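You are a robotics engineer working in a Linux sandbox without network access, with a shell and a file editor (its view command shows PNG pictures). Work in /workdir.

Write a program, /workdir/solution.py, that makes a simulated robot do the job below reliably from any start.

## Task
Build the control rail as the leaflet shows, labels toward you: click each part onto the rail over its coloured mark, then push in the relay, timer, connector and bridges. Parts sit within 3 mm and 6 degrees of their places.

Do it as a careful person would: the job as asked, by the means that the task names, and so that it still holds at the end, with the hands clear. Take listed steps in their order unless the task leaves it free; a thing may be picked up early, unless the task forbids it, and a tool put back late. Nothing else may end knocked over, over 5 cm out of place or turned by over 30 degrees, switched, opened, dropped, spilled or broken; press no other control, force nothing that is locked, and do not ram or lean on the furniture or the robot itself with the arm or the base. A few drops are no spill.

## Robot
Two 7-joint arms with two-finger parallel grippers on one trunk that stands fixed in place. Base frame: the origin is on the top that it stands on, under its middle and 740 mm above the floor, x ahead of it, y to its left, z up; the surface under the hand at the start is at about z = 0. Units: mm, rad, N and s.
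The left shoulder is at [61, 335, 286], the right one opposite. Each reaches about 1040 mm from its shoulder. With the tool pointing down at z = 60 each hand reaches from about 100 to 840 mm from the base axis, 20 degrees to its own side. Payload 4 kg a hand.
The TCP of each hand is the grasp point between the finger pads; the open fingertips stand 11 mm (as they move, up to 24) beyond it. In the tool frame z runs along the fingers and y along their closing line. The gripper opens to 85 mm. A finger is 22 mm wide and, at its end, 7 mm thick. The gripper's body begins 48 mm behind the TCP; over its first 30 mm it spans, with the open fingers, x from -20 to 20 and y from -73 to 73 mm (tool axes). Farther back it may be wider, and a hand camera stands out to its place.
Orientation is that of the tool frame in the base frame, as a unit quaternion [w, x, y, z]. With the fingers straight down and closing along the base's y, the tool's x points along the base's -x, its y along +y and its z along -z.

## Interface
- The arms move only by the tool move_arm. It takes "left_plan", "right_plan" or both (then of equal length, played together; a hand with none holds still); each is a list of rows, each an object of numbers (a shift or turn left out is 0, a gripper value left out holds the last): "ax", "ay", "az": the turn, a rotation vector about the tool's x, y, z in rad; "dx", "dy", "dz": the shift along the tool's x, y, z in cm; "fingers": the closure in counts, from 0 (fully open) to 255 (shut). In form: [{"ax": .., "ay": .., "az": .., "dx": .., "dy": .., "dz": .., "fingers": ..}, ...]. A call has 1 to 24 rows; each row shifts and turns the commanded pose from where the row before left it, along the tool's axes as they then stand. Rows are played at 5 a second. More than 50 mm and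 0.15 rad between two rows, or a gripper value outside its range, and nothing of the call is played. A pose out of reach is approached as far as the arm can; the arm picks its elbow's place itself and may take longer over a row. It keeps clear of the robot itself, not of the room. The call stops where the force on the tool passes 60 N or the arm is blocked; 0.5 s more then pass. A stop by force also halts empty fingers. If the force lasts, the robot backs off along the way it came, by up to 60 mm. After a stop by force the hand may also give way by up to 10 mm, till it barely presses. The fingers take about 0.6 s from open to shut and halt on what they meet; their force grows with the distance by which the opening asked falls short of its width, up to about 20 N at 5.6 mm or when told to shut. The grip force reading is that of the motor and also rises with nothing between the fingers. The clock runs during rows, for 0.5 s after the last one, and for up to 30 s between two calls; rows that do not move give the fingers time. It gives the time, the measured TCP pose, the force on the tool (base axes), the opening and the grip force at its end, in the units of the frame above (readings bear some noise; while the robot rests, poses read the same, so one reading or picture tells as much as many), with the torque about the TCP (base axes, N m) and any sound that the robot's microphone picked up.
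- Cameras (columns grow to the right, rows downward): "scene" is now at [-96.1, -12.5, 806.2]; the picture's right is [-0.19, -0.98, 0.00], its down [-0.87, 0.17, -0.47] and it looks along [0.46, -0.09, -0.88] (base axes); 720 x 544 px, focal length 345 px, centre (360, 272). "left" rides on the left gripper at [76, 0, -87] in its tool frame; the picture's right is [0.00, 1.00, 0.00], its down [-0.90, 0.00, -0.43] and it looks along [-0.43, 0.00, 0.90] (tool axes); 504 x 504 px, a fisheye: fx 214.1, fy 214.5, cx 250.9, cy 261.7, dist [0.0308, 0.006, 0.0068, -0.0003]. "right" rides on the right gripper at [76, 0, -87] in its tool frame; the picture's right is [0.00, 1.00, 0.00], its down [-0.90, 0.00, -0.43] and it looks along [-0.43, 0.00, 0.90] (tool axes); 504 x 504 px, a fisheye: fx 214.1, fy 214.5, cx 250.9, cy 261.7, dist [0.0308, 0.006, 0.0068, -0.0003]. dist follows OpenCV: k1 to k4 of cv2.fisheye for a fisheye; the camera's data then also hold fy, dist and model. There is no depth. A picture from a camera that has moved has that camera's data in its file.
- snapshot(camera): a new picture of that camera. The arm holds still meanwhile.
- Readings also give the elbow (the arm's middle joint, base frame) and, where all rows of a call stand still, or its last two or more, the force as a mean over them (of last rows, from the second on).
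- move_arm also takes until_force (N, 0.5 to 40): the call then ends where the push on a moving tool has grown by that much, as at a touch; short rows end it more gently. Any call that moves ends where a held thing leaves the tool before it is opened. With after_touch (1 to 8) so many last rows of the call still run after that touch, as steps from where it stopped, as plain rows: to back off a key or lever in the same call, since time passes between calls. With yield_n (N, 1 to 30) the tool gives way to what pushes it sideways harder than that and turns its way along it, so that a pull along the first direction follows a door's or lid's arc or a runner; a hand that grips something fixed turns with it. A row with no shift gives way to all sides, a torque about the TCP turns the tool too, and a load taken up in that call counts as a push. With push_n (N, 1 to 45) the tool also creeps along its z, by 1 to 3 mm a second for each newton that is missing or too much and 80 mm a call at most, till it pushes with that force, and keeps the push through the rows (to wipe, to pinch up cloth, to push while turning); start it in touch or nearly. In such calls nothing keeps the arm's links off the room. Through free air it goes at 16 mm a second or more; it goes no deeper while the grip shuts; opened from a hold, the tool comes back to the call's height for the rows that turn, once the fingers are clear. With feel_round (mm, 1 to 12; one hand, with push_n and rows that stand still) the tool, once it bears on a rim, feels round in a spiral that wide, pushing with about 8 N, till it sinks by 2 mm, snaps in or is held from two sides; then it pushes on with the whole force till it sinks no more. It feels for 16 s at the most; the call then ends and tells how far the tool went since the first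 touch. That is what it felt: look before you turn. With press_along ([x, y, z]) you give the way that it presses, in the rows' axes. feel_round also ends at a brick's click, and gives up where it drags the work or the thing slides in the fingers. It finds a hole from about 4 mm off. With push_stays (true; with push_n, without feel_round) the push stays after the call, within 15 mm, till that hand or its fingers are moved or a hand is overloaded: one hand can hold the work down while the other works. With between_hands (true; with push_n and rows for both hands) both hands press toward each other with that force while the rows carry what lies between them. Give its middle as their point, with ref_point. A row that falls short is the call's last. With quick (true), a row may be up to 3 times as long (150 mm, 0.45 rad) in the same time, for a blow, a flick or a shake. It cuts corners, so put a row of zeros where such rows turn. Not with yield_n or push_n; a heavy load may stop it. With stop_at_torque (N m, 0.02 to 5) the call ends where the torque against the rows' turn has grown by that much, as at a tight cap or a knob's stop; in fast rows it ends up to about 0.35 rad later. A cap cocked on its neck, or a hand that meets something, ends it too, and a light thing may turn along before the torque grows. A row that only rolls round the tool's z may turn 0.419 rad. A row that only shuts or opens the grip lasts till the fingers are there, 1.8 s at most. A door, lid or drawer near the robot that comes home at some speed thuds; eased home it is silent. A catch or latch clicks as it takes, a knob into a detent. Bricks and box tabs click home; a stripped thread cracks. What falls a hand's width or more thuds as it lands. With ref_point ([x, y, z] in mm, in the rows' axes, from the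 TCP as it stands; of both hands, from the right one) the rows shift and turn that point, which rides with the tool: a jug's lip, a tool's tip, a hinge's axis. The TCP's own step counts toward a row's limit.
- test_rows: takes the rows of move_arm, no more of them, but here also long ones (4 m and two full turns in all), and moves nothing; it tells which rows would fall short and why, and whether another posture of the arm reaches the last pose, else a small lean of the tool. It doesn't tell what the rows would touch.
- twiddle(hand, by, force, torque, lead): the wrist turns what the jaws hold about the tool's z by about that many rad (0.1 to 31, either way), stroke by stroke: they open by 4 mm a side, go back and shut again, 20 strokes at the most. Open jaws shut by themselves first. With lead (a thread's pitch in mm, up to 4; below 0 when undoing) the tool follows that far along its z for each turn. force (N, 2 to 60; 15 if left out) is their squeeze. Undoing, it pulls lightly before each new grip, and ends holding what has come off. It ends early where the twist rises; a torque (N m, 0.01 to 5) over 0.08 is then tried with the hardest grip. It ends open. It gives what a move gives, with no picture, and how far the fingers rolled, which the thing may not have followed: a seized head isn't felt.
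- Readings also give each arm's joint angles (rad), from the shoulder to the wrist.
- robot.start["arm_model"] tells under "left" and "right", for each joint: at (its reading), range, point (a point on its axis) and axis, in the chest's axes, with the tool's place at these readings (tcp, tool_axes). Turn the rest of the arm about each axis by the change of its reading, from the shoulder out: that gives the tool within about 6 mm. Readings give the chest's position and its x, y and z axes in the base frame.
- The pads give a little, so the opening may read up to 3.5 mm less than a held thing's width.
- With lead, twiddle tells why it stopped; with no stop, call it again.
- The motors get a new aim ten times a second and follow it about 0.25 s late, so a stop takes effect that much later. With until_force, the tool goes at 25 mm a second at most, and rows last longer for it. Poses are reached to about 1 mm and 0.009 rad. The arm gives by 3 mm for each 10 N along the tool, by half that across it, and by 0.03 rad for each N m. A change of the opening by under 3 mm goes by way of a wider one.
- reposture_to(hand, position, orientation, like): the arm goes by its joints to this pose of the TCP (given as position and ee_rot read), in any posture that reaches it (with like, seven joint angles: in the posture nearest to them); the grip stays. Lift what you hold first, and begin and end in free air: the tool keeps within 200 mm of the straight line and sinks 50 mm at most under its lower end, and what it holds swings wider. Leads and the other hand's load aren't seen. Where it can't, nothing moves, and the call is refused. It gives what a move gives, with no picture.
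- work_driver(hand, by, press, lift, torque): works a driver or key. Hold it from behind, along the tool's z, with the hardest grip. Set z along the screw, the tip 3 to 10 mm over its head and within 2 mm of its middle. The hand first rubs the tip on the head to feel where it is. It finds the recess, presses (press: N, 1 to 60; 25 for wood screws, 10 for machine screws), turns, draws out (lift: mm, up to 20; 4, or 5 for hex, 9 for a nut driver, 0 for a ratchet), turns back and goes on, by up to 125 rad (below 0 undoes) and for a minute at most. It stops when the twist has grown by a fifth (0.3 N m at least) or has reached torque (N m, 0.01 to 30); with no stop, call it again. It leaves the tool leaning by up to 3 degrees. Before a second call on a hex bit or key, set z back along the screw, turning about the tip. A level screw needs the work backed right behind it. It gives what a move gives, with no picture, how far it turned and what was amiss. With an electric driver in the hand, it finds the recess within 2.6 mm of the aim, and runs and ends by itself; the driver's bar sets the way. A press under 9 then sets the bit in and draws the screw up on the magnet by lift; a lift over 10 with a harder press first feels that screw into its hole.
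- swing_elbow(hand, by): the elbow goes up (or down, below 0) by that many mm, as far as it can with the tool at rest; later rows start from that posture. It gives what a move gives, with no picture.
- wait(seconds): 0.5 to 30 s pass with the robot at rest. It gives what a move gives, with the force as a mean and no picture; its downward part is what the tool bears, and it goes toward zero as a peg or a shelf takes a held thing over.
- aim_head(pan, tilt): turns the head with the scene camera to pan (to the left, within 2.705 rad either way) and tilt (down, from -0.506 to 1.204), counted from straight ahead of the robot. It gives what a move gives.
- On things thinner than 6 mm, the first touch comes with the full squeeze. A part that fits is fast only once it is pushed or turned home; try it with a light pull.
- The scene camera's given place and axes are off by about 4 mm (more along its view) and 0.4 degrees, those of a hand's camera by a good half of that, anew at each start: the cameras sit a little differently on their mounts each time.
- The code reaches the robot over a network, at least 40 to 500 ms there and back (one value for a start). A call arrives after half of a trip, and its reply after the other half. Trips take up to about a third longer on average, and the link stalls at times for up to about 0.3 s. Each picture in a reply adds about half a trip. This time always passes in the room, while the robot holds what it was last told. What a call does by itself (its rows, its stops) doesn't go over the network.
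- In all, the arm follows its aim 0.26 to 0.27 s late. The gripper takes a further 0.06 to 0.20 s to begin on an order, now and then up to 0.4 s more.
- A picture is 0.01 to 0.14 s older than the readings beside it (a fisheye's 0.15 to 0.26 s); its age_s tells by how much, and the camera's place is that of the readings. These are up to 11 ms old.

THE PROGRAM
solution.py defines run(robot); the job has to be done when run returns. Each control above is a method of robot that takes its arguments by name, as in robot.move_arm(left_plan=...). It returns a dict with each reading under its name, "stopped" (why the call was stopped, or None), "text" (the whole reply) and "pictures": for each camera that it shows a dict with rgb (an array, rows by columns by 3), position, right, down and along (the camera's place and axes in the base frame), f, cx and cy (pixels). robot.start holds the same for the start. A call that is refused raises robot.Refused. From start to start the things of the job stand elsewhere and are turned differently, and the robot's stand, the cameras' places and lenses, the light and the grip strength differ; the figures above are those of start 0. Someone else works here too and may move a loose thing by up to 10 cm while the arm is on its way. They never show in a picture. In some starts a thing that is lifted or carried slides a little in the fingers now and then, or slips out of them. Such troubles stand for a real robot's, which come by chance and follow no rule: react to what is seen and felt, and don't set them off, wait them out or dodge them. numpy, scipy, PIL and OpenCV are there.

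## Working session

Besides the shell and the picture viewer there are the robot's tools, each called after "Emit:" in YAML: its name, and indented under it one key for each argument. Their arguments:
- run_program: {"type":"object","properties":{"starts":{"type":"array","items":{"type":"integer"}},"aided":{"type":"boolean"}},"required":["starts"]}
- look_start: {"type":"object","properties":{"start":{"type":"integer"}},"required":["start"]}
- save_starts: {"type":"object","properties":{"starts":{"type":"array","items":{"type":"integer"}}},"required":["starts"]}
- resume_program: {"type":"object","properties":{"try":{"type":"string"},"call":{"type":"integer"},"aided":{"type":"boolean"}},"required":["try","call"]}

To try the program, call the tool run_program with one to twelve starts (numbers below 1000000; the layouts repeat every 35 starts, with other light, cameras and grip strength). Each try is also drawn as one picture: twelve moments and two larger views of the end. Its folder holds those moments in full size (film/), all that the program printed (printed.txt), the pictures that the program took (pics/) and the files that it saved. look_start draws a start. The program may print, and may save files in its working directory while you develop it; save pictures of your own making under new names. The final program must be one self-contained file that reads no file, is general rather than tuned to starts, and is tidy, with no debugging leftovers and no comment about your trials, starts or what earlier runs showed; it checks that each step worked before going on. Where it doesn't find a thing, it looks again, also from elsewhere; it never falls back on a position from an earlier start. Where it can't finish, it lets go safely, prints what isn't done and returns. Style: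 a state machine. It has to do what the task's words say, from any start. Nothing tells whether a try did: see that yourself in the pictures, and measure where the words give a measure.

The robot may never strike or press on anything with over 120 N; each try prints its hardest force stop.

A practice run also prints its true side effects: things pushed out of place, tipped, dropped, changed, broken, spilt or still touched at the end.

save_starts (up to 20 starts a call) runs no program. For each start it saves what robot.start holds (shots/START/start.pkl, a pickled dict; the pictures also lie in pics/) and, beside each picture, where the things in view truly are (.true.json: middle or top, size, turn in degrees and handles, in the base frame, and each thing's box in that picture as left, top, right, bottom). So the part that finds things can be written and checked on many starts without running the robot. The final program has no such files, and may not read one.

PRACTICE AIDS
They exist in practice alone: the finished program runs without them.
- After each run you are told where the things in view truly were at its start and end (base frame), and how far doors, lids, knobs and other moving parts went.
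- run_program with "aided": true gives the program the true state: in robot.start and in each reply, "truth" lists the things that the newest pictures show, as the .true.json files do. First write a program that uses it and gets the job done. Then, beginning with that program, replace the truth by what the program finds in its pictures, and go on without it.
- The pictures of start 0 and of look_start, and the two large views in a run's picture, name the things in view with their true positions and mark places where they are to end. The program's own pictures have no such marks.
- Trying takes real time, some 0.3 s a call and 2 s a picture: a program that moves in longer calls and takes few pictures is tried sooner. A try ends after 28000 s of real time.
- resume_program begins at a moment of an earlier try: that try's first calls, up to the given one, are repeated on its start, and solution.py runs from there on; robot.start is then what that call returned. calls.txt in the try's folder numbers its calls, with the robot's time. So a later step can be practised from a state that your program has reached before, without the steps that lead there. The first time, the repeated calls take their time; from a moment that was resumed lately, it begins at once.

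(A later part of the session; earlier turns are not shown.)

Emit:
run_program:
  starts: [1052,1053,1054,1055,1056,1059,1060]

```text
start 1052: the program ran to its end; ended at 2466 s after 1410 calls; force stops 0; side effects: none; picture: runs/026_start1052/film.png
truly, at the start (base frame, mm): red bridge middle [293.0, 308.0, 16.0], turned -180.0 degrees; red bridge middle [120.0, -64.0, 5.0], turned 151.0 degrees; blue bridge middle [328.0, 65.0, 5.0], turned 25.0 degrees; power supply middle [345.0, -72.0, 28.0], turned 136.0 degrees; circuit breaker middle [232.0, -461.0, 32.0], turned -75.0 degrees; black relay socket middle [26.0, -105.0, 14.0], turned -64.0 degrees; teal timer socket middle [435.0, -239.0, 14.0], turned 84.0 degrees; grey rail terminal middle [407.0, 324.0, 23.0], turned 107.0 degrees; grey rail terminal middle [38.0, 212.0, 23.0], turned 56.0 degrees; grey rail terminal middle [405.0, 422.0, 23.0], turned -179.0 degrees; blue rail terminal middle [97.0, 133.0, 23.0], turned 106.0 degrees; blue rail terminal middle [338.0, 132.0, 23.0], turned 129.0 degrees; green rail terminal middle [148.0, 479.0, 23.0], turned -84.0 degrees; green rail terminal middle [-62.0, 152.0, 23.0], turned 165.0 degrees; end stop middle [254.0, 484.0, 19.0], turned -17.0 degrees; orange relay middle [65.0, 46.0, 18.0], turned -143.0 degrees
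truly, at the end (base frame, mm): red bridge middle [210.0, 16.0, 62.0], turned 90.0 degrees; red bridge middle [210.0, -9.0, 62.0], turned 90.0 degrees; blue bridge middle [209.0, -33.0, 62.0], turned 90.0 degrees; power supply middle [210.0, 112.0, 42.0], turned -90.0 degrees; circuit breaker middle [210.0, 82.0, 45.0], turned -90.0 degrees; black relay socket middle [210.0, 61.0, 28.0], turned -90.0 degrees; teal timer socket middle [210.0, 39.0, 28.0], turned 90.0 degrees; grey rail terminal middle [210.0, 10.0, 37.0], turned 90.0 degrees; grey rail terminal middle [210.0, -3.0, 37.0], turned 90.0 degrees; grey rail terminal middle [210.0, -15.0, 37.0], turned -90.0 degrees; grey rail terminal middle [210.0, 22.0, 37.0], turned 90.0 degrees; blue rail terminal middle [210.0, -40.0, 37.0], turned 90.0 degrees; blue rail terminal middle [210.0, -28.0, 37.0], turned 90.0 degrees; green rail terminal middle [210.0, -65.0, 37.0], turned -91.0 degrees; green rail terminal middle [210.0, -52.0, 37.0], turned 90.0 degrees; end stop middle [210.0, -76.0, 33.0], turned 90.0 degrees
Setback: the grey terminal has slid in the hand.
Setback: the left arm was stopped: stopped (left hand): the held thing left the tool; the commanded pose is now the measured one.
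Setback: the left arm was stopped: stopped (left hand): the held thing left the tool; the commanded pose is now the measured one.
The control rail is built.

start 1053: the program ran to its end; ended at 1395 s after 912 calls; force stops 0; side effects: none; picture: runs/026_start1053/film.png
truly, at the start (base frame, mm): red bridge middle [242.0, 394.0, 5.0], turned -15.0 degrees; red bridge middle [87.0, 254.0, 5.0], turned -1.0 degrees; blue bridge middle [268.0, 103.0, 5.0], turned 173.0 degrees; power supply middle [569.0, -335.0, 28.0], turned -16.0 degrees; circuit breaker middle [428.0, -183.0, 32.0], turned 129.0 degrees; black relay socket middle [432.0, -98.0, 14.0], turned -113.0 degrees; teal timer socket middle [410.0, -543.0, 14.0], turned -98.0 degrees; grey rail terminal middle [465.0, 343.0, 23.0], turned 102.0 degrees; grey rail terminal middle [382.0, 425.0, 23.0], turned -84.0 degrees; grey rail terminal middle [408.0, 182.0, 27.0], turned -90.0 degrees; grey rail terminal middle [568.0, 213.0, 23.0], turned 9.0 degrees; blue rail terminal middle [484.0, 240.0, 23.0], turned 86.0 degrees; blue rail terminal middle [439.0, 52.0, 23.0], turned -137.0 degrees; green rail terminal middle [88.0, 35.0, 23.0], turned -147.0 degrees; green rail terminal middle [188.0, 49.0, 23.0], turned -166.0 degrees; end stop middle [185.0, 124.0, 19.0], turned -35.0 degrees
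truly, at the end (base frame, mm): red bridge middle [311.0, -84.0, 62.0], turned 90.0 degrees; red bridge middle [310.0, -110.0, 62.0], turned 89.0 degrees; blue bridge middle [310.0, -134.0, 62.0], turned 90.0 degrees; power supply middle [310.0, 12.0, 42.0], turned -90.0 degrees; circuit breaker middle [310.0, -18.0, 45.0], turned -91.0 degrees; black relay socket middle [310.0, -38.0, 28.0], turned -90.0 degrees; teal timer socket middle [310.0, -60.0, 28.0], turned -90.0 degrees; grey rail terminal middle [310.0, -90.0, 37.0], turned 91.0 degrees; grey rail terminal middle [310.0, -103.0, 37.0], turned -90.0 degrees; grey rail terminal middle [310.0, -78.0, 37.0], turned -90.0 degrees; grey rail terminal middle [310.0, -115.0, 37.0], turned 89.0 degrees; blue rail terminal middle [310.0, -128.0, 37.0], turned 90.0 degrees; blue rail terminal middle [310.0, -140.0, 37.0], turned -90.0 degrees; green rail terminal middle [310.0, -165.0, 37.0], turned 90.0 degrees; green rail terminal middle [310.0, -152.0, 37.0], turned -90.0 degrees; end stop middle [310.0, -176.0, 33.0], turned -90.0 degrees
The control rail is built.

start 1054: the program ran to its end; ended at 1554 s after 969 calls; force stops 0; side effects: none; picture: runs/026_start1054/film.png
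truly, at the start (base frame, mm): red bridge middle [462.0, 283.0, 5.0], turned -65.0 degrees; red bridge middle [566.0, 491.0, 5.0], turned 89.0 degrees; blue bridge middle [71.0, 462.0, 5.0], turned -75.0 degrees; power supply middle [235.0, -316.0, 28.0], turned -32.0 degrees; circuit breaker middle [445.0, -340.0, 32.0], turned 62.0 degrees; black relay socket middle [190.0, -203.0, 14.0], turned -177.0 degrees; teal timer socket middle [190.0, 44.0, 14.0], turned -166.0 degrees; grey rail terminal middle [182.0, 370.0, 23.0], turned -84.0 degrees; grey rail terminal middle [47.0, 245.0, 23.0], turned 91.0 degrees; grey rail terminal middle [606.0, 375.0, 23.0], turned -159.0 degrees; grey rail terminal middle [175.0, 268.0, 23.0], turned -69.0 degrees; blue rail terminal middle [521.0, 359.0, 23.0], turned -31.0 degrees; blue rail terminal middle [429.0, 597.0, 23.0], turned -114.0 degrees; green rail terminal middle [186.0, 166.0, 23.0], turned 172.0 degrees; green rail terminal middle [455.0, 220.0, 23.0], turned 109.0 degrees; end stop middle [205.0, 568.0, 19.0], turned 150.0 degrees
truly, at the end (base frame, mm): red bridge middle [310.0, 116.0, 62.0], turned 90.0 degrees; red bridge middle [310.0, 91.0, 62.0], turned -90.0 degrees; blue bridge middle [310.0, 67.0, 62.0], turned 90.0 degrees; power supply middle [310.0, 212.0, 42.0], turned -90.0 degrees; circuit breaker middle [310.0, 182.0, 45.0], turned -90.0 degrees; black relay socket middle [310.0, 161.0, 28.0], turned 90.0 degrees; teal timer socket middle [310.0, 139.0, 28.0], turned -90.0 degrees; grey rail terminal middle [310.0, 122.0, 37.0], turned -90.0 degrees; grey rail terminal middle [310.0, 85.0, 37.0], turned -90.0 degrees; grey rail terminal middle [310.0, 110.0, 37.0], turned 90.0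 degrees; grey rail terminal middle [310.0, 97.0, 37.0], turned -90.0 degrees; blue rail terminal middle [310.0, 60.0, 37.0], turned 90.0 degrees; blue rail terminal middle [310.0, 73.0, 37.0], turned 90.0 degrees; green rail terminal middle [310.0, 35.0, 37.0], turned 89.0 degrees; green rail terminal middle [310.0, 48.0, 37.0], turned 90.0 degrees; end stop middle [310.0, 24.0, 33.0], turned 90.0 degrees
The control rail is built.

start 1055: the program ran to its end; ended at 2048 s after 1119 calls; force stops 0; side effects: none; picture: runs/026_start1055/film.png
truly, at the start (base frame, mm): red bridge middle [317.0, 238.0, 5.0], turned -176.0 degrees; red bridge middle [409.0, 83.0, 16.0], turned 0.0 degrees; blue bridge middle [278.0, 265.0, 5.0], turned 144.0 degrees; power supply middle [526.0, -570.0, 28.0], turned -143.0 degrees; circuit breaker middle [369.0, -626.0, 32.0], turned 10.0 degrees; black relay socket middle [149.0, -291.0, 14.0], turned 51.0 degrees; teal timer socket middle [291.0, -606.0, 14.0], turned 86.0 degrees; grey rail terminal middle [137.0, 227.0, 23.0], turned -100.0 degrees; grey rail terminal middle [141.0, -104.0, 23.0], turned 79.0 degrees; grey rail terminal middle [403.0, 296.0, 23.0], turned 10.0 degrees; grey rail terminal middle [128.0, 10.0, 23.0], turned 67.0 degrees; blue rail terminal middle [99.0, 142.0, 23.0], turned 67.0 degrees; blue rail terminal middle [542.0, 126.0, 23.0], turned 152.0 degrees; green rail terminal middle [456.0, -24.0, 23.0], turned -36.0 degrees; green rail terminal middle [160.0, 78.0, 23.0], turned 32.0 degrees; end stop middle [408.0, 46.0, 23.0], turned -90.0 degrees
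truly, at the end (base frame, mm): red bridge middle [311.0, -185.0, 62.0], turned 90.0 degrees; red bridge middle [310.0, -209.0, 62.0], turned 90.0 degrees; blue bridge middle [311.0, -234.0, 62.0], turned 90.0 degrees; power supply middle [310.0, -88.0, 42.0], turned -90.0 degrees; circuit breaker middle [310.0, -118.0, 45.0], turned -90.0 degrees; black relay socket middle [310.0, -138.0, 28.0], turned -90.0 degrees; teal timer socket middle [310.0, -160.0, 28.0], turned 90.0 degrees; grey rail terminal middle [310.0, -178.0, 37.0], turned 90.0 degrees; grey rail terminal middle [310.0, -203.0, 37.0], turned 89.0 degrees; grey rail terminal middle [310.0, -190.0, 37.0], turned -91.0 degrees; grey rail terminal middle [310.0, -215.0, 37.0], turned -91.0 degrees; blue rail terminal middle [310.0, -240.0, 37.0], turned -90.0 degrees; blue rail terminal middle [310.0, -228.0, 37.0], turned 90.0 degrees; green rail terminal middle [310.0, -252.0, 37.0], turned -91.0 degrees; green rail terminal middle [311.0, -265.0, 37.0], turned 90.0 degrees; end stop middle [311.0, -276.0, 33.0], turned -90.0 degrees
Setback: the fingers closed to 0 mm on the black socket.
Setback: the board has moved.
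Setback: the board has moved.
Setback: there is no way to pick up the end stop.
The control rail is built.

start 1056: the program ran to its end; ended at 784 s after 445 calls; force stops 1, the hardest at 60 N; side effects: none; picture: runs/026_start1056/film.png
truly, at the start (base frame, mm): red bridge middle [446.0, -31.0, 5.0], turned -166.0 degrees; red bridge middle [515.0, 216.0, 5.0], turned 62.0 degrees; blue bridge middle [105.0, 86.0, 5.0], turned 169.0 degrees; power supply middle [539.0, -523.0, 28.0], turned -175.0 degrees; circuit breaker middle [391.0, -607.0, 32.0], turned 74.0 degrees; black relay socket middle [159.0, -410.0, 14.0], turned 5.0 degrees; teal timer socket middle [428.0, -236.0, 14.0], turned -15.0 degrees; grey rail terminal middle [139.0, -136.0, 23.0], turned 87.0 degrees; grey rail terminal middle [249.0, 274.0, 23.0], turned -68.0 degrees; grey rail terminal middle [174.0, 32.0, 23.0], turned -165.0 degrees; grey rail terminal middle [398.0, 258.0, 23.0], turned -38.0 degrees; blue rail terminal middle [429.0, -126.0, 23.0], turned -111.0 degrees; blue rail terminal middle [217.0, 191.0, 23.0], turned 29.0 degrees; green rail terminal middle [556.0, 133.0, 23.0], turned -40.0 degrees; green rail terminal middle [200.0, -141.0, 23.0], turned 153.0 degrees; end stop middle [412.0, -78.0, 19.0], turned 96.0 degrees
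truly, at the end (base frame, mm): red bridge middle [446.0, -31.0, 5.0], turned -166.0 degrees; red bridge middle [515.0, 216.0, 5.0], turned 62.0 degrees; blue bridge middle [105.0, 86.0, 5.0], turned 169.0 degrees; power supply middle [310.0, -88.0, 42.0], turned -90.0 degrees; circuit breaker middle [310.0, -118.0, 45.0], turned -90.0 degrees; black relay socket middle [386.0, -510.0, 27.0], turned 35.0 degrees; teal timer socket middle [428.0, -236.0, 14.0], turned -15.0 degrees; grey rail terminal middle [139.0, -136.0, 23.0], turned 87.0 degrees; grey rail terminal middle [249.0, 274.0, 23.0], turned -68.0 degrees; grey rail terminal middle [174.0, 32.0, 23.0], turned -165.0 degrees; grey rail terminal middle [398.0, 258.0, 23.0], turned -38.0 degrees; blue rail terminal middle [429.0, -126.0, 23.0], turned -111.0 degrees; blue rail terminal middle [217.0, 191.0, 23.0], turned 29.0 degrees; green rail terminal middle [556.0, 133.0, 23.0], turned -40.0 degrees; green rail terminal middle [200.0, -141.0, 23.0], turned 153.0 degrees; end stop middle [412.0, -78.0, 19.0], turned 96.0 degrees
Setback: the power supply is not where it was.
Setback: the black socket has slid in the hand.
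Setback: the black socket has slid in the hand.
Setback: the black socket is not where it was.
Setback: the black socket is not where it was.
Setback: the right hand did not get to [ 412. -510.   27.]: stopped in row 4 (right hand): the force on the tool changed by as much as was asked; the commanded pose now lies on the row's line, as far along as the tool got.
Setback: the black socket is not where it was.
Setback: the left hand did not get to [ 387. -374.   27.]: stopped in row 4 (left hand): the force on the tool changed by as much as was asked; the commanded pose now lies on the row's line, as far along as the tool got.
Setback: the right hand did not get to [ 387. -407.   27.]: stopped in row 4 (right hand): the force on the tool changed by as much as was asked; the commanded pose now lies on the row's line, as far along as the tool got.
Setback: the left hand did not get to [ 387. -483.   27.]: stopped in row 4 (left hand): the force on the tool changed by as much as was asked; the commanded pose now lies on the row's line, as far along as the tool got.
Setback: the black socket is not where it was.
Setback: the black socket is not where it was.
Setback: the black socket is not where it was.
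Setback: the black socket is not where it was.
Setback: the right hand did not get to [ 412. -511.   27.]: stopped in row 4 (right hand): the force on the tool changed by as much as was asked; the commanded pose now lies on the row's line, as far along as the tool got.
Setback: the right hand did not get to [ 412. -512.   27.]: stopped in row 4 (right hand): the force on the tool changed by as much as was asked; the commanded pose now lies on the row's line, as far along as the tool got.
Not done: not fitted: black socket, teal socket, grey terminal, grey terminal, grey terminal, grey terminal, blue terminal, blue terminal, green terminal, green terminal, end stop, relay, timer, connector, red bridge, red bridge, blue bridge.

start 1059: the program ran to its end; ended at 1315 s after 915 calls; force stops 0; side effects: none; picture: runs/026_start1059/film.png
truly, at the start (base frame, mm): red bridge middle [512.0, 370.0, 5.0], turned 76.0 degrees; red bridge middle [410.0, -23.0, 5.0], turned -99.0 degrees; blue bridge middle [116.0, 38.0, 5.0], turned 35.0 degrees; power supply middle [533.0, -382.0, 28.0], turned 112.0 degrees; circuit breaker middle [167.0, -219.0, 32.0], turned 160.0 degrees; black relay socket middle [346.0, -556.0, 14.0], turned 141.0 degrees; teal timer socket middle [424.0, -186.0, 14.0], turned -127.0 degrees; grey rail terminal middle [516.0, 217.0, 23.0], turned -171.0 degrees; grey rail terminal middle [528.0, 311.0, 23.0], turned -25.0 degrees; grey rail terminal middle [435.0, -86.0, 23.0], turned -70.0 degrees; grey rail terminal middle [114.0, 111.0, 23.0], turned 160.0 degrees; blue rail terminal middle [423.0, 38.0, 23.0], turned -133.0 degrees; blue rail terminal middle [205.0, 367.0, 23.0], turned 120.0 degrees; green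 rail terminal middle [228.0, 112.0, 23.0], turned -97.0 degrees; green rail terminal middle [284.0, 372.0, 23.0], turned -147.0 degrees; end stop middle [87.0, 196.0, 19.0], turned -24.0 degrees
truly, at the end (base frame, mm): red bridge middle [309.0, -109.0, 62.0], turned -90.0 degrees; red bridge middle [309.0, -84.0, 62.0], turned 90.0 degrees; blue bridge middle [310.0, -134.0, 62.0], turned 90.0 degrees; power supply middle [310.0, 12.0, 42.0], turned -90.0 degrees; circuit breaker middle [310.0, -18.0, 45.0], turned -91.0 degrees; black relay socket middle [310.0, -38.0, 28.0], turned -90.0 degrees; teal timer socket middle [310.0, -60.0, 28.0], turned -90.0 degrees; grey rail terminal middle [310.0, -115.0, 37.0], turned -90.0 degrees; grey rail terminal middle [310.0, -103.0, 37.0], turned -91.0 degrees; grey rail terminal middle [310.0, -78.0, 37.0], turned -90.0 degrees; grey rail terminal middle [310.0, -90.0, 37.0], turned 90.0 degrees; blue rail terminal middle [310.0, -128.0, 37.0], turned -91.0 degrees; blue rail terminal middle [310.0, -140.0, 37.0], turned -90.0 degrees; green rail terminal middle [310.0, -152.0, 37.0], turned -90.0 degrees; green rail terminal middle [310.0, -165.0, 37.0], turned -90.0 degrees; end stop middle [310.0, -176.0, 33.0], turned -91.0 degrees
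The control rail is built.

start 1060: the program ran to its end; ended at 1440 s after 963 calls; force stops 0; side effects: none; picture: runs/026_start1060/film.png
truly, at the start (base frame, mm): red bridge middle [193.0, 169.0, 5.0], turned -39.0 degrees; red bridge middle [311.0, 253.0, 16.0], turned -180.0 degrees; blue bridge middle [99.0, 222.0, 5.0], turned -110.0 degrees; power supply middle [402.0, -281.0, 32.0], turned -92.0 degrees; circuit breaker middle [150.0, -261.0, 32.0], turned 157.0 degrees; black relay socket middle [490.0, -369.0, 11.0], turned -177.0 degrees; teal timer socket middle [345.0, -556.0, 14.0], turned 6.0 degrees; grey rail terminal middle [439.0, -38.0, 23.0], turned -175.0 degrees; grey rail terminal middle [368.0, 376.0, 23.0], turned -118.0 degrees; grey rail terminal middle [79.0, 123.0, 23.0], turned 4.0 degrees; grey rail terminal middle [141.0, 43.0, 23.0], turned -118.0 degrees; blue rail terminal middle [209.0, 357.0, 23.0], turned -67.0 degrees; blue rail terminal middle [583.0, 225.0, 23.0], turned 31.0 degrees; green rail terminal middle [225.0, -30.0, 23.0], turned -3.0 degrees; green rail terminal middle [281.0, 356.0, 23.0], turned -59.0 degrees; end stop middle [501.0, 270.0, 19.0], turned -36.0 degrees
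truly, at the end (base frame, mm): red bridge middle [310.0, -84.0, 62.0], turned 90.0 degrees; red bridge middle [310.0, -110.0, 62.0], turned -90.0 degrees; blue bridge middle [310.0, -134.0, 62.0], turned 90.0 degrees; power supply middle [310.0, 12.0, 42.0], turned -90.0 degrees; circuit breaker middle [310.0, -18.0, 45.0], turned -90.0 degrees; black relay socket middle [310.0, -38.0, 28.0], turned 90.0 degrees; teal timer socket middle [310.0, -60.0, 28.0], turned 90.0 degrees; grey rail terminal middle [310.0, -103.0, 37.0], turned -91.0 degrees; grey rail terminal middle [310.0, -115.0, 37.0], turned 90.0 degrees; grey rail terminal middle [310.0, -78.0, 37.0], turned -91.0 degrees; grey rail terminal middle [310.0, -90.0, 37.0], turned -90.0 degrees; blue rail terminal middle [310.0, -140.0, 37.0], turned -90.0 degrees; blue rail terminal middle [310.0, -128.0, 37.0], turned -90.0 degrees; green rail terminal middle [310.0, -152.0, 37.0], turned -90.0 degrees; green rail terminal middle [310.0, -165.0, 37.0], turned 90.0 degrees; end stop middle [310.0, -176.0, 33.0], turned -90.0 degrees
The control rail is built.
```

View /workdir/runs/026_start1056/film.png

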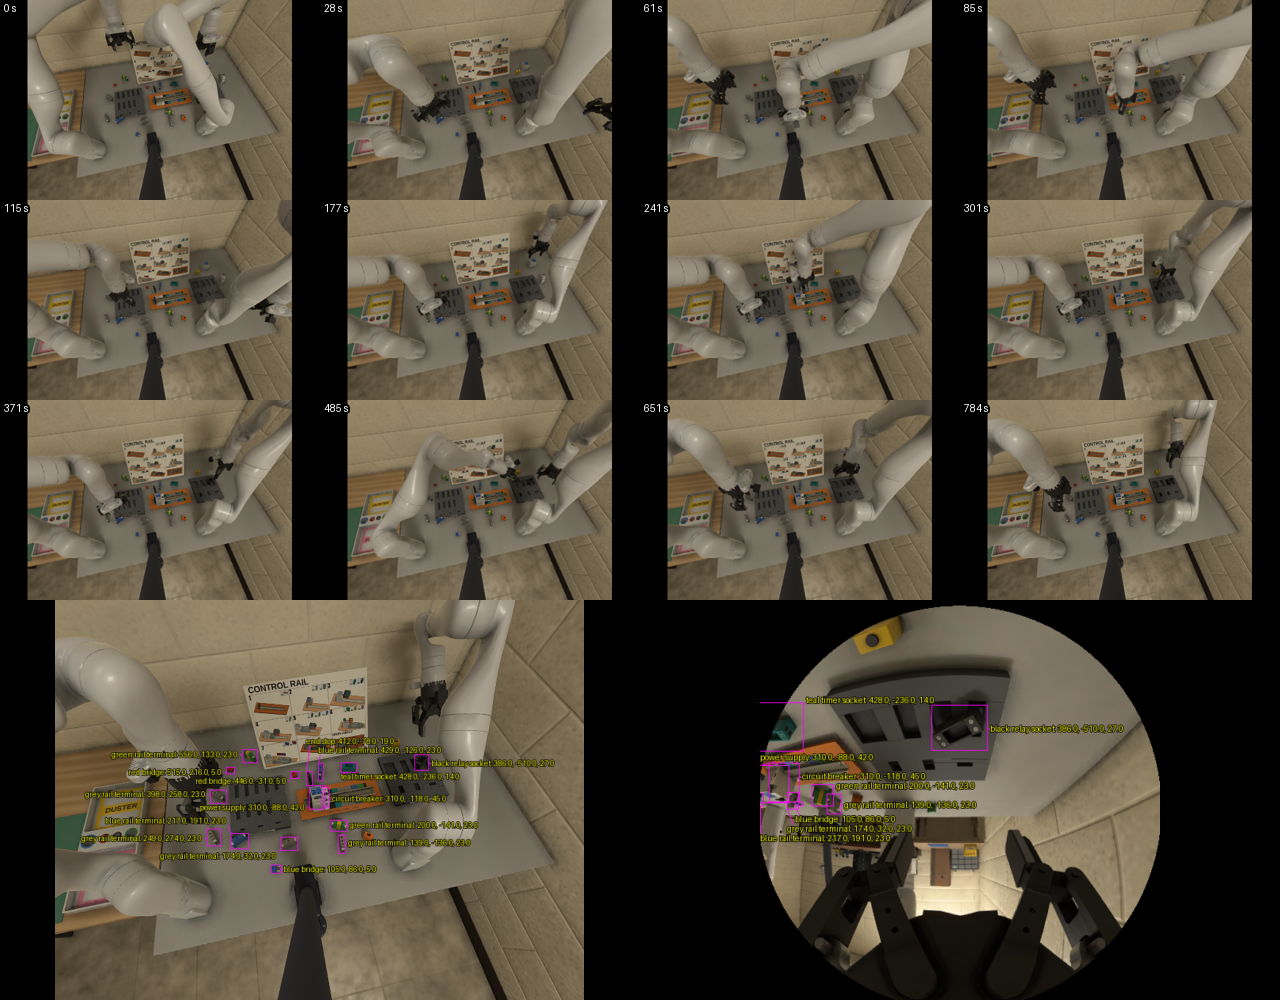

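```bash
cd /workdir; ls runs/026_start1056 runs/026_start1056/film; ls runs/026_start1056/pics | wc -l; cat runs/026_start1056/printed.txt; head -5 runs/026_start1056/calls.txt | cut -c1-300; wc -l src/*; ls dev
```

```text
runs/026_start1056:
calls.txt
film
film.png
pics
printed.txt
solution.py

runs/026_start1056/film:
00_0s.png
01_28s.png
02_61s.png
03_85s.png
04_115s.png
05_177s.png
06_241s.png
07_301s.png
08_371s.png
09_485s.png
10_651s.png
11_784s.png
206
Setback: the power supply is not where it was.
Setback: the black socket has slid in the hand.
Setback: the black socket has slid in the hand.
Setback: the black socket is not where it was.
Setback: the black socket is not where it was.
Setback: the right hand did not get to [ 412. -510.   27.]: stopped in row 4 (right hand): the force on the tool changed by as much as was asked; the commanded pose now lies on the row's line, as far along as the tool got.
Setback: the black socket is not where it was.
Setback: the left hand did not get to [ 387. -374.   27.]: stopped in row 4 (left hand): the force on the tool changed by as much as was asked; the commanded pose now lies on the row's line, as far along as the tool got.
Setback: the right hand did not get to [ 387. -407.   27.]: stopped in row 4 (right hand): the force on the tool changed by as much as was asked; the commanded pose now lies on the row's line, as far along as the tool got.
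Setback: the left hand did not get to [ 387. -483.   27.]: stopped in row 4 (left hand): the force on the tool changed by as much as was asked; the commanded pose now lies on the row's line, as far along as the tool got.
Setback: the black socket is not where it was.
Setback: the black socket is not where it was.
Setback: the black socket is not where it was.
Setback: the black socket is not where it was.
Setback: the right hand did not get to [ 412. -511.   27.]: stopped in row 4 (right hand): the force on the tool changed by as much as was asked; the commanded pose now lies on the row's line, as far along as the tool got.
Setback: the right hand did not get to [ 412. -512.   27.]: stopped in row 4 (right hand): the force on the tool changed by as much as was asked; the commanded pose now lies on the row's line, as far along as the tool got.
Not done: not fitted: black socket, teal socket, grey terminal, grey terminal, grey terminal, grey terminal, blue terminal, blue terminal, green terminal, green terminal, end stop, relay, timer, connector, red bridge, red bridge, blue bridge.
1 5.4 s reposture_to
2 8.5 s reposture_to
3 9.3 s move_arm
4 9.4 s snapshot
5 14.9 s reposture_to
   223 src/a_geometry.py
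   133 src/b_parts.py
    51 src/c_gripper.py
   131 src/d_view.py
   156 src/e_search.py
   121 src/f_room.py
   287 src/g_bench.py
   372 src/h_motion.py
   295 src/i_plan.py
   102 src/j_look.py
   420 src/k_job.py
  2291 total
L
base0.py
base1.py
cal0.py
cal1.py
cams0.pkl
dims.py
dims2.py
dv.py
endsheet.py
ex1.py
ex2.py
ex3.py
ex4.py
ex5.py
ex6.py
ex7.py
ex8.py
ex9.py
exlib.py
exp_bridge.py
exp_zone.py
fake.py
kin0.py
mk.sh
plugs.py
room0.py
shim.py
sv1.py
vt.py
```

```bash
cd /workdir; cat src/k_job.py
```

```text
# ---------------------------------------------------------------------------- the state machine

HAND_ROOM = Shape([box(44, 96, -SEAT, 60)], step=0)    # what has to be free round a part's place
SNUG = .5    # a socket, which its latch does not centre, is aimed so much toward its neighbour
RAIL_TRIES = [(0, 0), (-1.2, 0), (1.2, 0), (0, 1.5), (0, -1.5)]    # aims along and across the rail
PLUG_TRIES = [(0, 0), (1.5, 0), (-1.5, 0), (0, 1.4), (0, -1.4), (3, 0), (-3, 0)]


def slip(a, b):
    """How far two poses of a held part differ across the hand camera's line of sight."""
    faces = a.shape.middle + np.r_[np.eye(3), -np.eye(3)] * a.shape.size / 2
    return abs((placed(a.pose, faces) - placed(b.pose, faces)) @ unit(np.cross((0, 1, 0), a.middle - CAMERA))).max()


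class Job:
    """Each state is a method that returns the next one. A Setback leads to the state recover."""

    def __init__(self, robot):
        self.rig = Rig(robot)
        self.bench = self.lookout = self.planner = None
        self.rough_trays, self.views = [], []
        self.pick = self.arm = None     # the plan in progress and the arm at work
        self.lost_at = None             # where the bench is not as it was known
        self.found = []                 # the parts that the last search turned up
        self.reseats = 0
        self.plans = self.setbacks = self.searches = 0    # within the present step

    def run(self):
        state = self.find_room
        while state:
            try:
                state = state()
            except Setback as setback:
                print(f'Setback: {setback}.')
                state = self.recover

    @property
    def step(self):
        return min(set(range(len(KIT) + 1)) - {part.step for part in self.bench.fitted})

    @property
    def goal(self):
        """The pose that the present step's part is to have."""
        board, fitted, step = self.bench.board.pose, self.bench.fitted, self.step
        if step >= len(ON_RAIL):
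            _, hosts, seat = PLUGS[step - len(ON_RAIL)]
            return board @ pose(np.mean([local(board, fitted[i].pose[:3, 3]) for i in hosts], 0) + seat)
        return board @ pose((MARKS[step], 0, SEAT))

    @property
    def unlatched(self):
        """Whether fewer latches hold, going by the sounds, than parts with a latch are fitted."""
        return self.rig.snaps - self.rig.pops < sum(part.kind not in BRIDGES for part in self.bench.fitted)

    def check_load(self, arm):
        if abs(arm.gap - arm.width) > 3:
            raise Setback(f'the {arm.load.kind.name} has slipped from the grip')

    def check_grip(self, arm, view):
        """Makes sure that a held part sits in the hand as it should, and has not slid since it was first seen there."""
        self.check_load(arm)
        seen, first = self.lookout.find_load(arm, view), arm.seen
        leeway = (2.1 if first else 3.2) * (1 + self.setbacks / 5)
        if slip(seen, first or arm.load) > leeway or first and seen.support * leeway < first.support:
            raise Setback(f'the {seen.kind.name} has slid in the hand')
        arm.seen = first or seen

    def check_board(self, view, held=()):
        if not self.bench.follow_board([view], held):
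            self.lost_at = self.bench.board.middle
            raise Setback('the board is not where it was')

    # ----- getting to know the bench

    def find_room(self):
        for aim in (None, (0, 1.1), (.35, 1.), (-.35, 1.2)):
            if aim:
                self.rig.call('aim_head', pan=aim[0], tilt=aim[1])
            view = View((self.rig.robot.snapshot(camera='scene') if aim else self.rig.robot.start)['pictures']['scene'])
            board = find_board(view)
            if board is not None:
                board, _ = fit(BOARD, board, [view])
                table = find_table(view, board)
                self.bench = Bench(table, Thing(BOARD, board), [], find_leaflet(view, board, table))
                self.rough_trays, self.rig.room = find_trays(view, board), self.bench.tall
                self.lookout, self.planner = Lookout(self.rig, self.bench), Planner(self.rig, self.bench)
                return self.calibrate
        print('The board was not found.')
        return self.let_go

    def calibrate(self):
        for arm in self.rig.arms:
            views = next(filter(None, (self.lookout.calibrate(arm, twist) for twist in (0, 20, -20, 40))), None)
            if not views:
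                print(f'The {arm.name} camera could not be matched with the board.')
                return self.let_go
            self.views += views
        return self.survey

    def survey(self):
        bench = self.bench
        views, self.views = self.views + self.lookout.scan(bench.board.middle, 600, 195.), []
        bench.trays = fit_trays(self.rough_trays, views)
        bench.find_parts([bench.balance(view) for view in views],
                         [(bench.spots, VIVID, False), (bench.spots, KINDS, False), (bench.pockets, KINDS, False),
                          (bench.faint_spots, KINDS, False)])
        return self.plan

    def search(self):
        """Looks for the step's part: where it was lost, where something like it was seen, then everywhere."""
        bench, kind = self.bench, KIT[self.step]
        leads = [lead for lead in bench.leads if lead.kind is kind]
        if self.lost_at is not None:
            views, self.lost_at = self.lookout.scan(self.lost_at, 170, 170., 3), None
        elif leads:
            lead = max(leads, key=lambda part: part.score)
            bench.leads.remove(lead)
            views = self.lookout.scan(lead.middle, 45, 125., 3)
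        elif self.searches < 3:
            self.searches += 1
            bench.refuted = bench.refuted if self.searches < 3 else []
            views = self.lookout.scan(bench.board.middle, 750, 215. - 25 * self.searches, shift=27. * self.searches)
        else:
            print(f'The {kind.name} was not found.')
            return self.let_go
        bench.review(views)
        known = list(bench.loose)
        bench.find_parts(views, [(bench.spots, KINDS, False), (bench.spots, [kind], True),
                                 (bench.pockets, [kind], False), (bench.faint_spots, [kind], False),
                                 (bench.tops, [kind], False), (bench.tops, [kind], True)])
        self.found = [part for part in bench.loose if part not in known]
        return self.plan

    # ----- fetching a part

    def plan(self):
        """Chooses the next pick: of a part on the step's place, of the step's part, or of one that hems it in."""
        if self.unlatched and self.reseats < 4:
            return self.reseat
        self.plans += 1
        if self.step == len(KIT) or self.plans > 30:
            return self.let_go
        kind, goal, loose = KIT[self.step], self.goal, self.bench.loose
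        parts = [part for part in loose if part.kind is kind]
        if not parts or kind in self.bench.missing() and not self.searches:
            return self.search
        in_the_way = [part for part in loose if Thing(HAND_ROOM, goal).distance(part.corners).min() < 0]
        crowd = [other for other in loose if any(0 < length(other.middle - part.middle) < 90 for part in parts)]
        urgent = [part for part in parts if part in in_the_way] or [part for part in parts if part in self.found]
        strays = [part for part in in_the_way if part not in parts]
        choices = [(strays, True), (urgent, False), (parts, False), (crowd, True)]
        picks = (self.planner.pick(some, goal, aside) for some, aside in choices)
        self.pick = next(filter(None, picks), None)
        if not self.pick:
            self.lost_at = parts[self.setbacks % len(parts)].middle
            raise Setback(f'there is no way to pick up the {kind.name}')
        self.arm = self.pick.arm
        return self.approach

    def approach(self):
        """Goes over the part and makes sure that it is still there."""
        arm, part, reach = self.arm, self.pick.part, self.pick.reach
        self.planner.failed.append((arm, reach.tool))
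        if arm.gap < 80:
            self.rig.grip(arm, 85)
        self.rig.travel(arm, reach.hover, reach.joints)
        self.rig.rest(arm)
        before = part.corners
        if not self.bench.confirm(part, [self.lookout.look(arm)]) and self.bench.refute(part) != 3:
            self.bench.loose.remove(part)
            self.lost_at = part.middle
            raise Setback(f'the {part.kind.name} is not where it was')
        if length(part.corners - before).max() > 5:
            self.planner.failed.pop()
            return self.plan
        return self.grasp

    def grasp(self):
        rig, arm, part, grip = self.rig, self.arm, self.pick.part, self.pick.grip
        T = part.pose @ grip.tool
        way = way_out(T)
        tips = placed(T, [(x, 0, tip_reach(grip.opening)) for x in (-11, 11)])
        clear = pose(way * ((part.corners @ way).max() - (tips @ way).min() + 7)) @ T
        self.lost_at = part.middle
        rig.glide(arm, clear, gap=grip.opening, until_force=8)
        rig.settle(arm, clear, 1.5)
        rig.creep(arm, pose(way * 3) @ T, 16, step=3, until_force=6)
        rig.glide(arm, T)
        rig.settle(arm, T, .9)
        rig.grip(arm, 0)
        least = max(grip.width - 7, 2) if self.pick.purpose == 'set_down' else grip.width - 4
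        if not least < arm.gap < grip.span + 3:
            if self.bench.refute(part) > 1:
                self.bench.loose.remove(part)
            raise Setback(f'the fingers closed to {arm.gap:.0f} mm on the {part.kind.name}')
        self.bench.loose.remove(part)
        arm.load, arm.width, arm.seen = squeezed(Part(part.kind, inv(arm.tool) @ part.pose)), arm.gap, None
        self.lost_at = None
        if self.pick.purpose != 'set_down':
            self.check_grip(arm, self.lookout.look(arm))
        rig.withdraw(arm)
        self.check_load(arm)
        self.planner.failed.pop()
        return getattr(self, self.pick.purpose)

    def set_down(self):
        """Stands the held part on a free spot, from where it can be picked up better."""
        rig, arm = self.rig, self.arm
        reach = self.planner.setting_down(arm, arm.load, arm.width, self.goal)
        if not reach:
            raise Setback(f'there is no way to set the {arm.load.kind.name} down')
        self.planner.failed.append((arm, reach.tool))
        rig.travel(arm, reach.hover, reach.joints)
        self.check_load(arm)
        if not rig.shift(arm, *offset(arm.tool, raised(reach.tool, 13)), until_force=5)['stopped']:
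            rig.shift(arm, -24 * UP, step=1.2, until_force=2.5)
        self.check_load(arm)
        if (arm.tool - reach.tool)[2, 3] > 20:
            self.lost_at = reach.tool[:3, 3]
            raise Setback(f'something is in the way of the {arm.load.kind.name}')
        self.planner.failed.pop()
        self.planner.used.append(reach.tool[:3, 3])
        self.bench.loose.append(settled(arm.held))
        rig.grip(arm, arm.width + 12)
        arm.load = None
        rig.withdraw(arm)
        return self.plan if self.lost_at is None else self.search

    def hand_over(self):
        """Passes a bridge to the other hand, which takes it by its flat faces."""
        rig, giver, taker = self.rig, self.arm, self.rig.other(self.arm)
        meeting = self.planner.meeting(giver, giver.load, giver.width)
        if not meeting:
            raise Setback('there is no place to hand the bridge over')
        offer, take = meeting
        self.planner.failed.append((giver, offer.tool))
        rig.travel(giver, offer.tool, offer.joints)
        rig.grip(taker, 26)
        rig.travel(taker, take.hover, take.joints, beside=True)
        self.check_grip(giver, self.lookout.look(giver))
        T = giver.tool @ inv(offer.tool) @ take.tool
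        rig.glide(taker, T @ pose((0, 0, -18)), until_force=6)
        rig.creep(taker, T @ pose((0, 0, -2)), 9, step=3, until_force=4)
        rig.glide(taker, T)
        rig.settle(taker, T, .8)
        rig.grip(taker, 0)
        if not 6 < taker.gap < 11:
            raise Setback('the other hand missed the bridge')
        load = squeezed(Part(giver.load.kind, inv(taker.tool) @ giver.held.pose))
        rig.grip(giver, giver.width + 16)
        giver.load, taker.load, taker.width, taker.seen, self.arm = None, load, taker.gap, None, taker
        rig.glide(giver, giver.tool @ pose((0, 0, -25)), step=8)
        rig.glide(giver, giver.tool @ pose((0, 0, -70)))
        self.check_grip(taker, self.lookout.look(taker))
        taker.load = Part(load.kind, pose((taker.seen.middle - load.middle) * (1, 0, 1)) @ load.pose)
        self.planner.failed.pop()
        return self.carry

    # ----- fitting a part

    def sight(self):
        """Looks at the held part and the board. Gives the tool pose that seats the part."""
        arm = self.arm
        view = self.lookout.look(arm)
        self.check_grip(arm, view)
        self.check_board(view, [arm.held])
        return min((self.goal @ twin @ inv(arm.load.pose) for twin in arm.load.kind.twins),
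                   key=lambda T: angle_of(inv(arm.tool) @ T))

    def carry(self):
        """Takes the held part over its place."""
        arm = self.arm
        reach = self.planner.mounting(arm, arm.load, arm.width, self.goal)
        if not reach:
            raise Setback(f'the {arm.load.kind.name} cannot be fitted with this grip')
        self.planner.failed.append((arm, reach.tool))
        self.rig.travel(arm, reach.hover, reach.joints)
        self.rig.rest(arm)
        self.check_load(arm)
        self.planner.failed.pop()
        T = self.sight()
        if length((T - reach.tool)[:3, 3]) > 4 or angle_of(inv(T) @ reach.tool) > 4:
            raise Setback('the board has moved')
        self.rig.creep(arm, self.lead_in(4, 18) @ T, 26, until_force=6)
        self.rig.rest(arm)
        return self.insert

    def lead_in(self, gap, height):
        """The shift from a part's place to above it; on the rail, with a gap to its neighbour."""
        return pose(self.bench.board.pose[:3, 0] * gap * (self.step < len(ON_RAIL)) + UP * height)

    def insert(self):
        """Presses the part home; where it sticks, tries again a little to the side."""
        arm, T = self.arm, self.sight()
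        for x, y in RAIL_TRIES if self.step < len(ON_RAIL) else PLUG_TRIES:
            snug = SNUG * (arm.load.kind in SOCKETS)
            aim = pose(self.bench.board.pose[:3, :2] @ (x - snug, y)) @ T
            self.rig.glide(arm, self.lead_in(1.2 + snug, 14) @ aim)
            if self.press(aim):
                return self.release
            self.rig.shift(arm, UP * (14 - (arm.tool - T)[2, 3]), step=5, rest=1)
            self.check_grip(arm, self.lookout.look(arm))
        raise Setback(f'the {arm.load.kind.name} does not go in')

    def press(self, T):
        """Lowers the tool onto T in small steps, giving way to what pushes it aside. Tells whether the part is home."""
        rig, arm = self.rig, self.arm
        rig.shift(arm, np.zeros(3), rest=3)
        free, snaps, force = arm.read('force'), rig.snaps, np.zeros(3)
        for _ in range(30):
            move, turn = offset(arm.tool, T)
            error, drag, touching = length(move[:2]), length(force[:2]), force[2] > 2 or rig.snaps > snaps
            if drag > 3:
                aside = force * (1 - 1.5 / drag) / STIFFNESS
            else:
                aside = move * min(.7, .9 / error) if error > .6 and drag < 1.8 and not touching else np.zeros(3)
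            rig.shift(arm, (*aside[:2], -2), turn * (0 if touching else .6), rest=2)
            self.check_load(arm)
            force, height = arm.read('force') - free, (arm.tool - T)[2, 3]
            if height < -6 or force[2] > (13 if height > 7 else 7 if rig.snaps > snaps and height < 1.5 else 20):
                break
        rig.shift(arm, force / STIFFNESS * (.6, .6, .9))
        return rig.snaps > snaps or arm.load.kind in BRIDGES and height < 4

    def release(self):
        arm, part = self.arm, Part(self.arm.load.kind, self.goal)
        self.rig.grip(arm, arm.width + 6)
        part.step, arm.load = self.step, None
        self.bench.fitted.append(part)
        self.rig.withdraw(arm)
        self.rig.grip(arm, 85)
        return self.verify

    def verify(self):
        """Measures where a socket sits, and makes sure that the bridges, which do not click, are in their holes."""
        bench, part = self.bench, self.bench.fitted[-1]
        view = self.lookout.look(self.arm)
        self.check_board(view)
        T, support = fit(part.shape, part.pose, [view], bench.fitted[:-1], reach=(3, 2))
        shift = local(part.pose, T[:3, 3])
        seen = support > .3 and length(shift) < 3.5
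        if seen and part.kind in SOCKETS:
            part.pose = part.pose @ pose(shift * (.7, 0, 0))
        for bridge in [other for other in bench.fitted if other.kind in BRIDGES]:
            if colour_match(bridge.kind, bridge.pose, [view]) < -.1 or bridge is part and not seen:
                bench.fitted.remove(bridge)
                self.lost_at = bridge.middle
                raise Setback(f'the {bridge.kind.name} is not in its holes')
        self.plans = self.setbacks = self.searches = 0
        self.planner.failed, self.planner.used, bench.refuted = [], [], []
        return self.plan

    def reseat(self):
        """Presses on the fitted parts, the last one first, until every latch that let go has taken again."""
        rig, along = self.rig, self.bench.board.pose[:3, 0]
        self.reseats += 1
        for part in self.bench.fitted[::-1]:
            arm, reach = self.unlatched and self.planner.pressing(part) or (None, None)
            if arm:
                rig.grip(arm, 0)
                rig.travel(arm, reach.hover, reach.joints)
                rig.creep(arm, raised(reach.tool, 8), 26, until_force=6)
                rig.shift(arm, -20 * UP, step=1.2, until_force=15)
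                for way in (1, -2, 1) * (self.reseats > 1):
                    rig.shift(arm, along * way)
                rig.withdraw(arm)
                rig.grip(arm, 85)
        return self.plan

    # ----- setbacks and the end

    def recover(self):
        """Frees the hands. A part that is still held is set down, to be gripped anew."""
        rig = self.rig
        self.setbacks += 1
        if self.bench is None or self.setbacks > 14:
            return self.let_go
        for arm in rig.arms:
            if arm.load:
                rig.grip(arm, 0)
                arm.width = arm.gap
                if arm.gap < 1.5:
                    self.lost_at, arm.load = arm.tool[:3, 3], None
            if not arm.load and arm.read('grip_force') > 5:
                rig.grip(arm, arm.gap + 12)
        for arm in rig.arms:
            if not arm.load and length((arm.tool - rig.other(arm).tool)[:3, 3]) < 90:
                rig.shift(arm, -70 * arm.tool[:3, 2], step=12)
            rig.withdraw(arm)
        self.arm = next((arm for arm in rig.arms if arm.load), None)
        return self.set_down if self.arm else self.plan if self.lost_at is None else self.search

    def let_go(self):
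        """Lowers what is still held onto whatever is below it, and lifts the hands clear."""
        for arm in self.rig.arms:
            with contextlib.suppress(Setback):
                if arm.load:
                    self.rig.shift(arm, -UP * (arm.held.corners[:, 2].min() + 10), step=3, until_force=3)
                if arm.load or arm.read('grip_force') > 5:
                    self.rig.grip(arm, arm.gap + 12)
                    arm.load = None
                self.rig.withdraw(arm)
                if arm.tool[2, 3] < 150:
                    self.rig.shift(arm, 50 * UP)
        return self.report

    def report(self):
        fitted = self.bench.fitted if self.bench else []
        left = Counter(kind.name for kind in KIT) - Counter(part.kind.name for part in fitted)
        faults = ['not fitted: ' + ', '.join(left.elements())] * bool(left)
        faults += [f'the {part.kind.name} is off its mark' for part, mark in zip(fitted, MARKS)
                   if abs(local(self.bench.board.pose, part.pose[:3, 3])[0] - mark) > 3]
        faults += ['a latch has let go'] * bool(fitted and self.unlatched)
        print('Not done: ' + '; '.join(faults) + '.' if faults else 'The control rail is built.')


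def run(robot):
    Job(robot).run()
```

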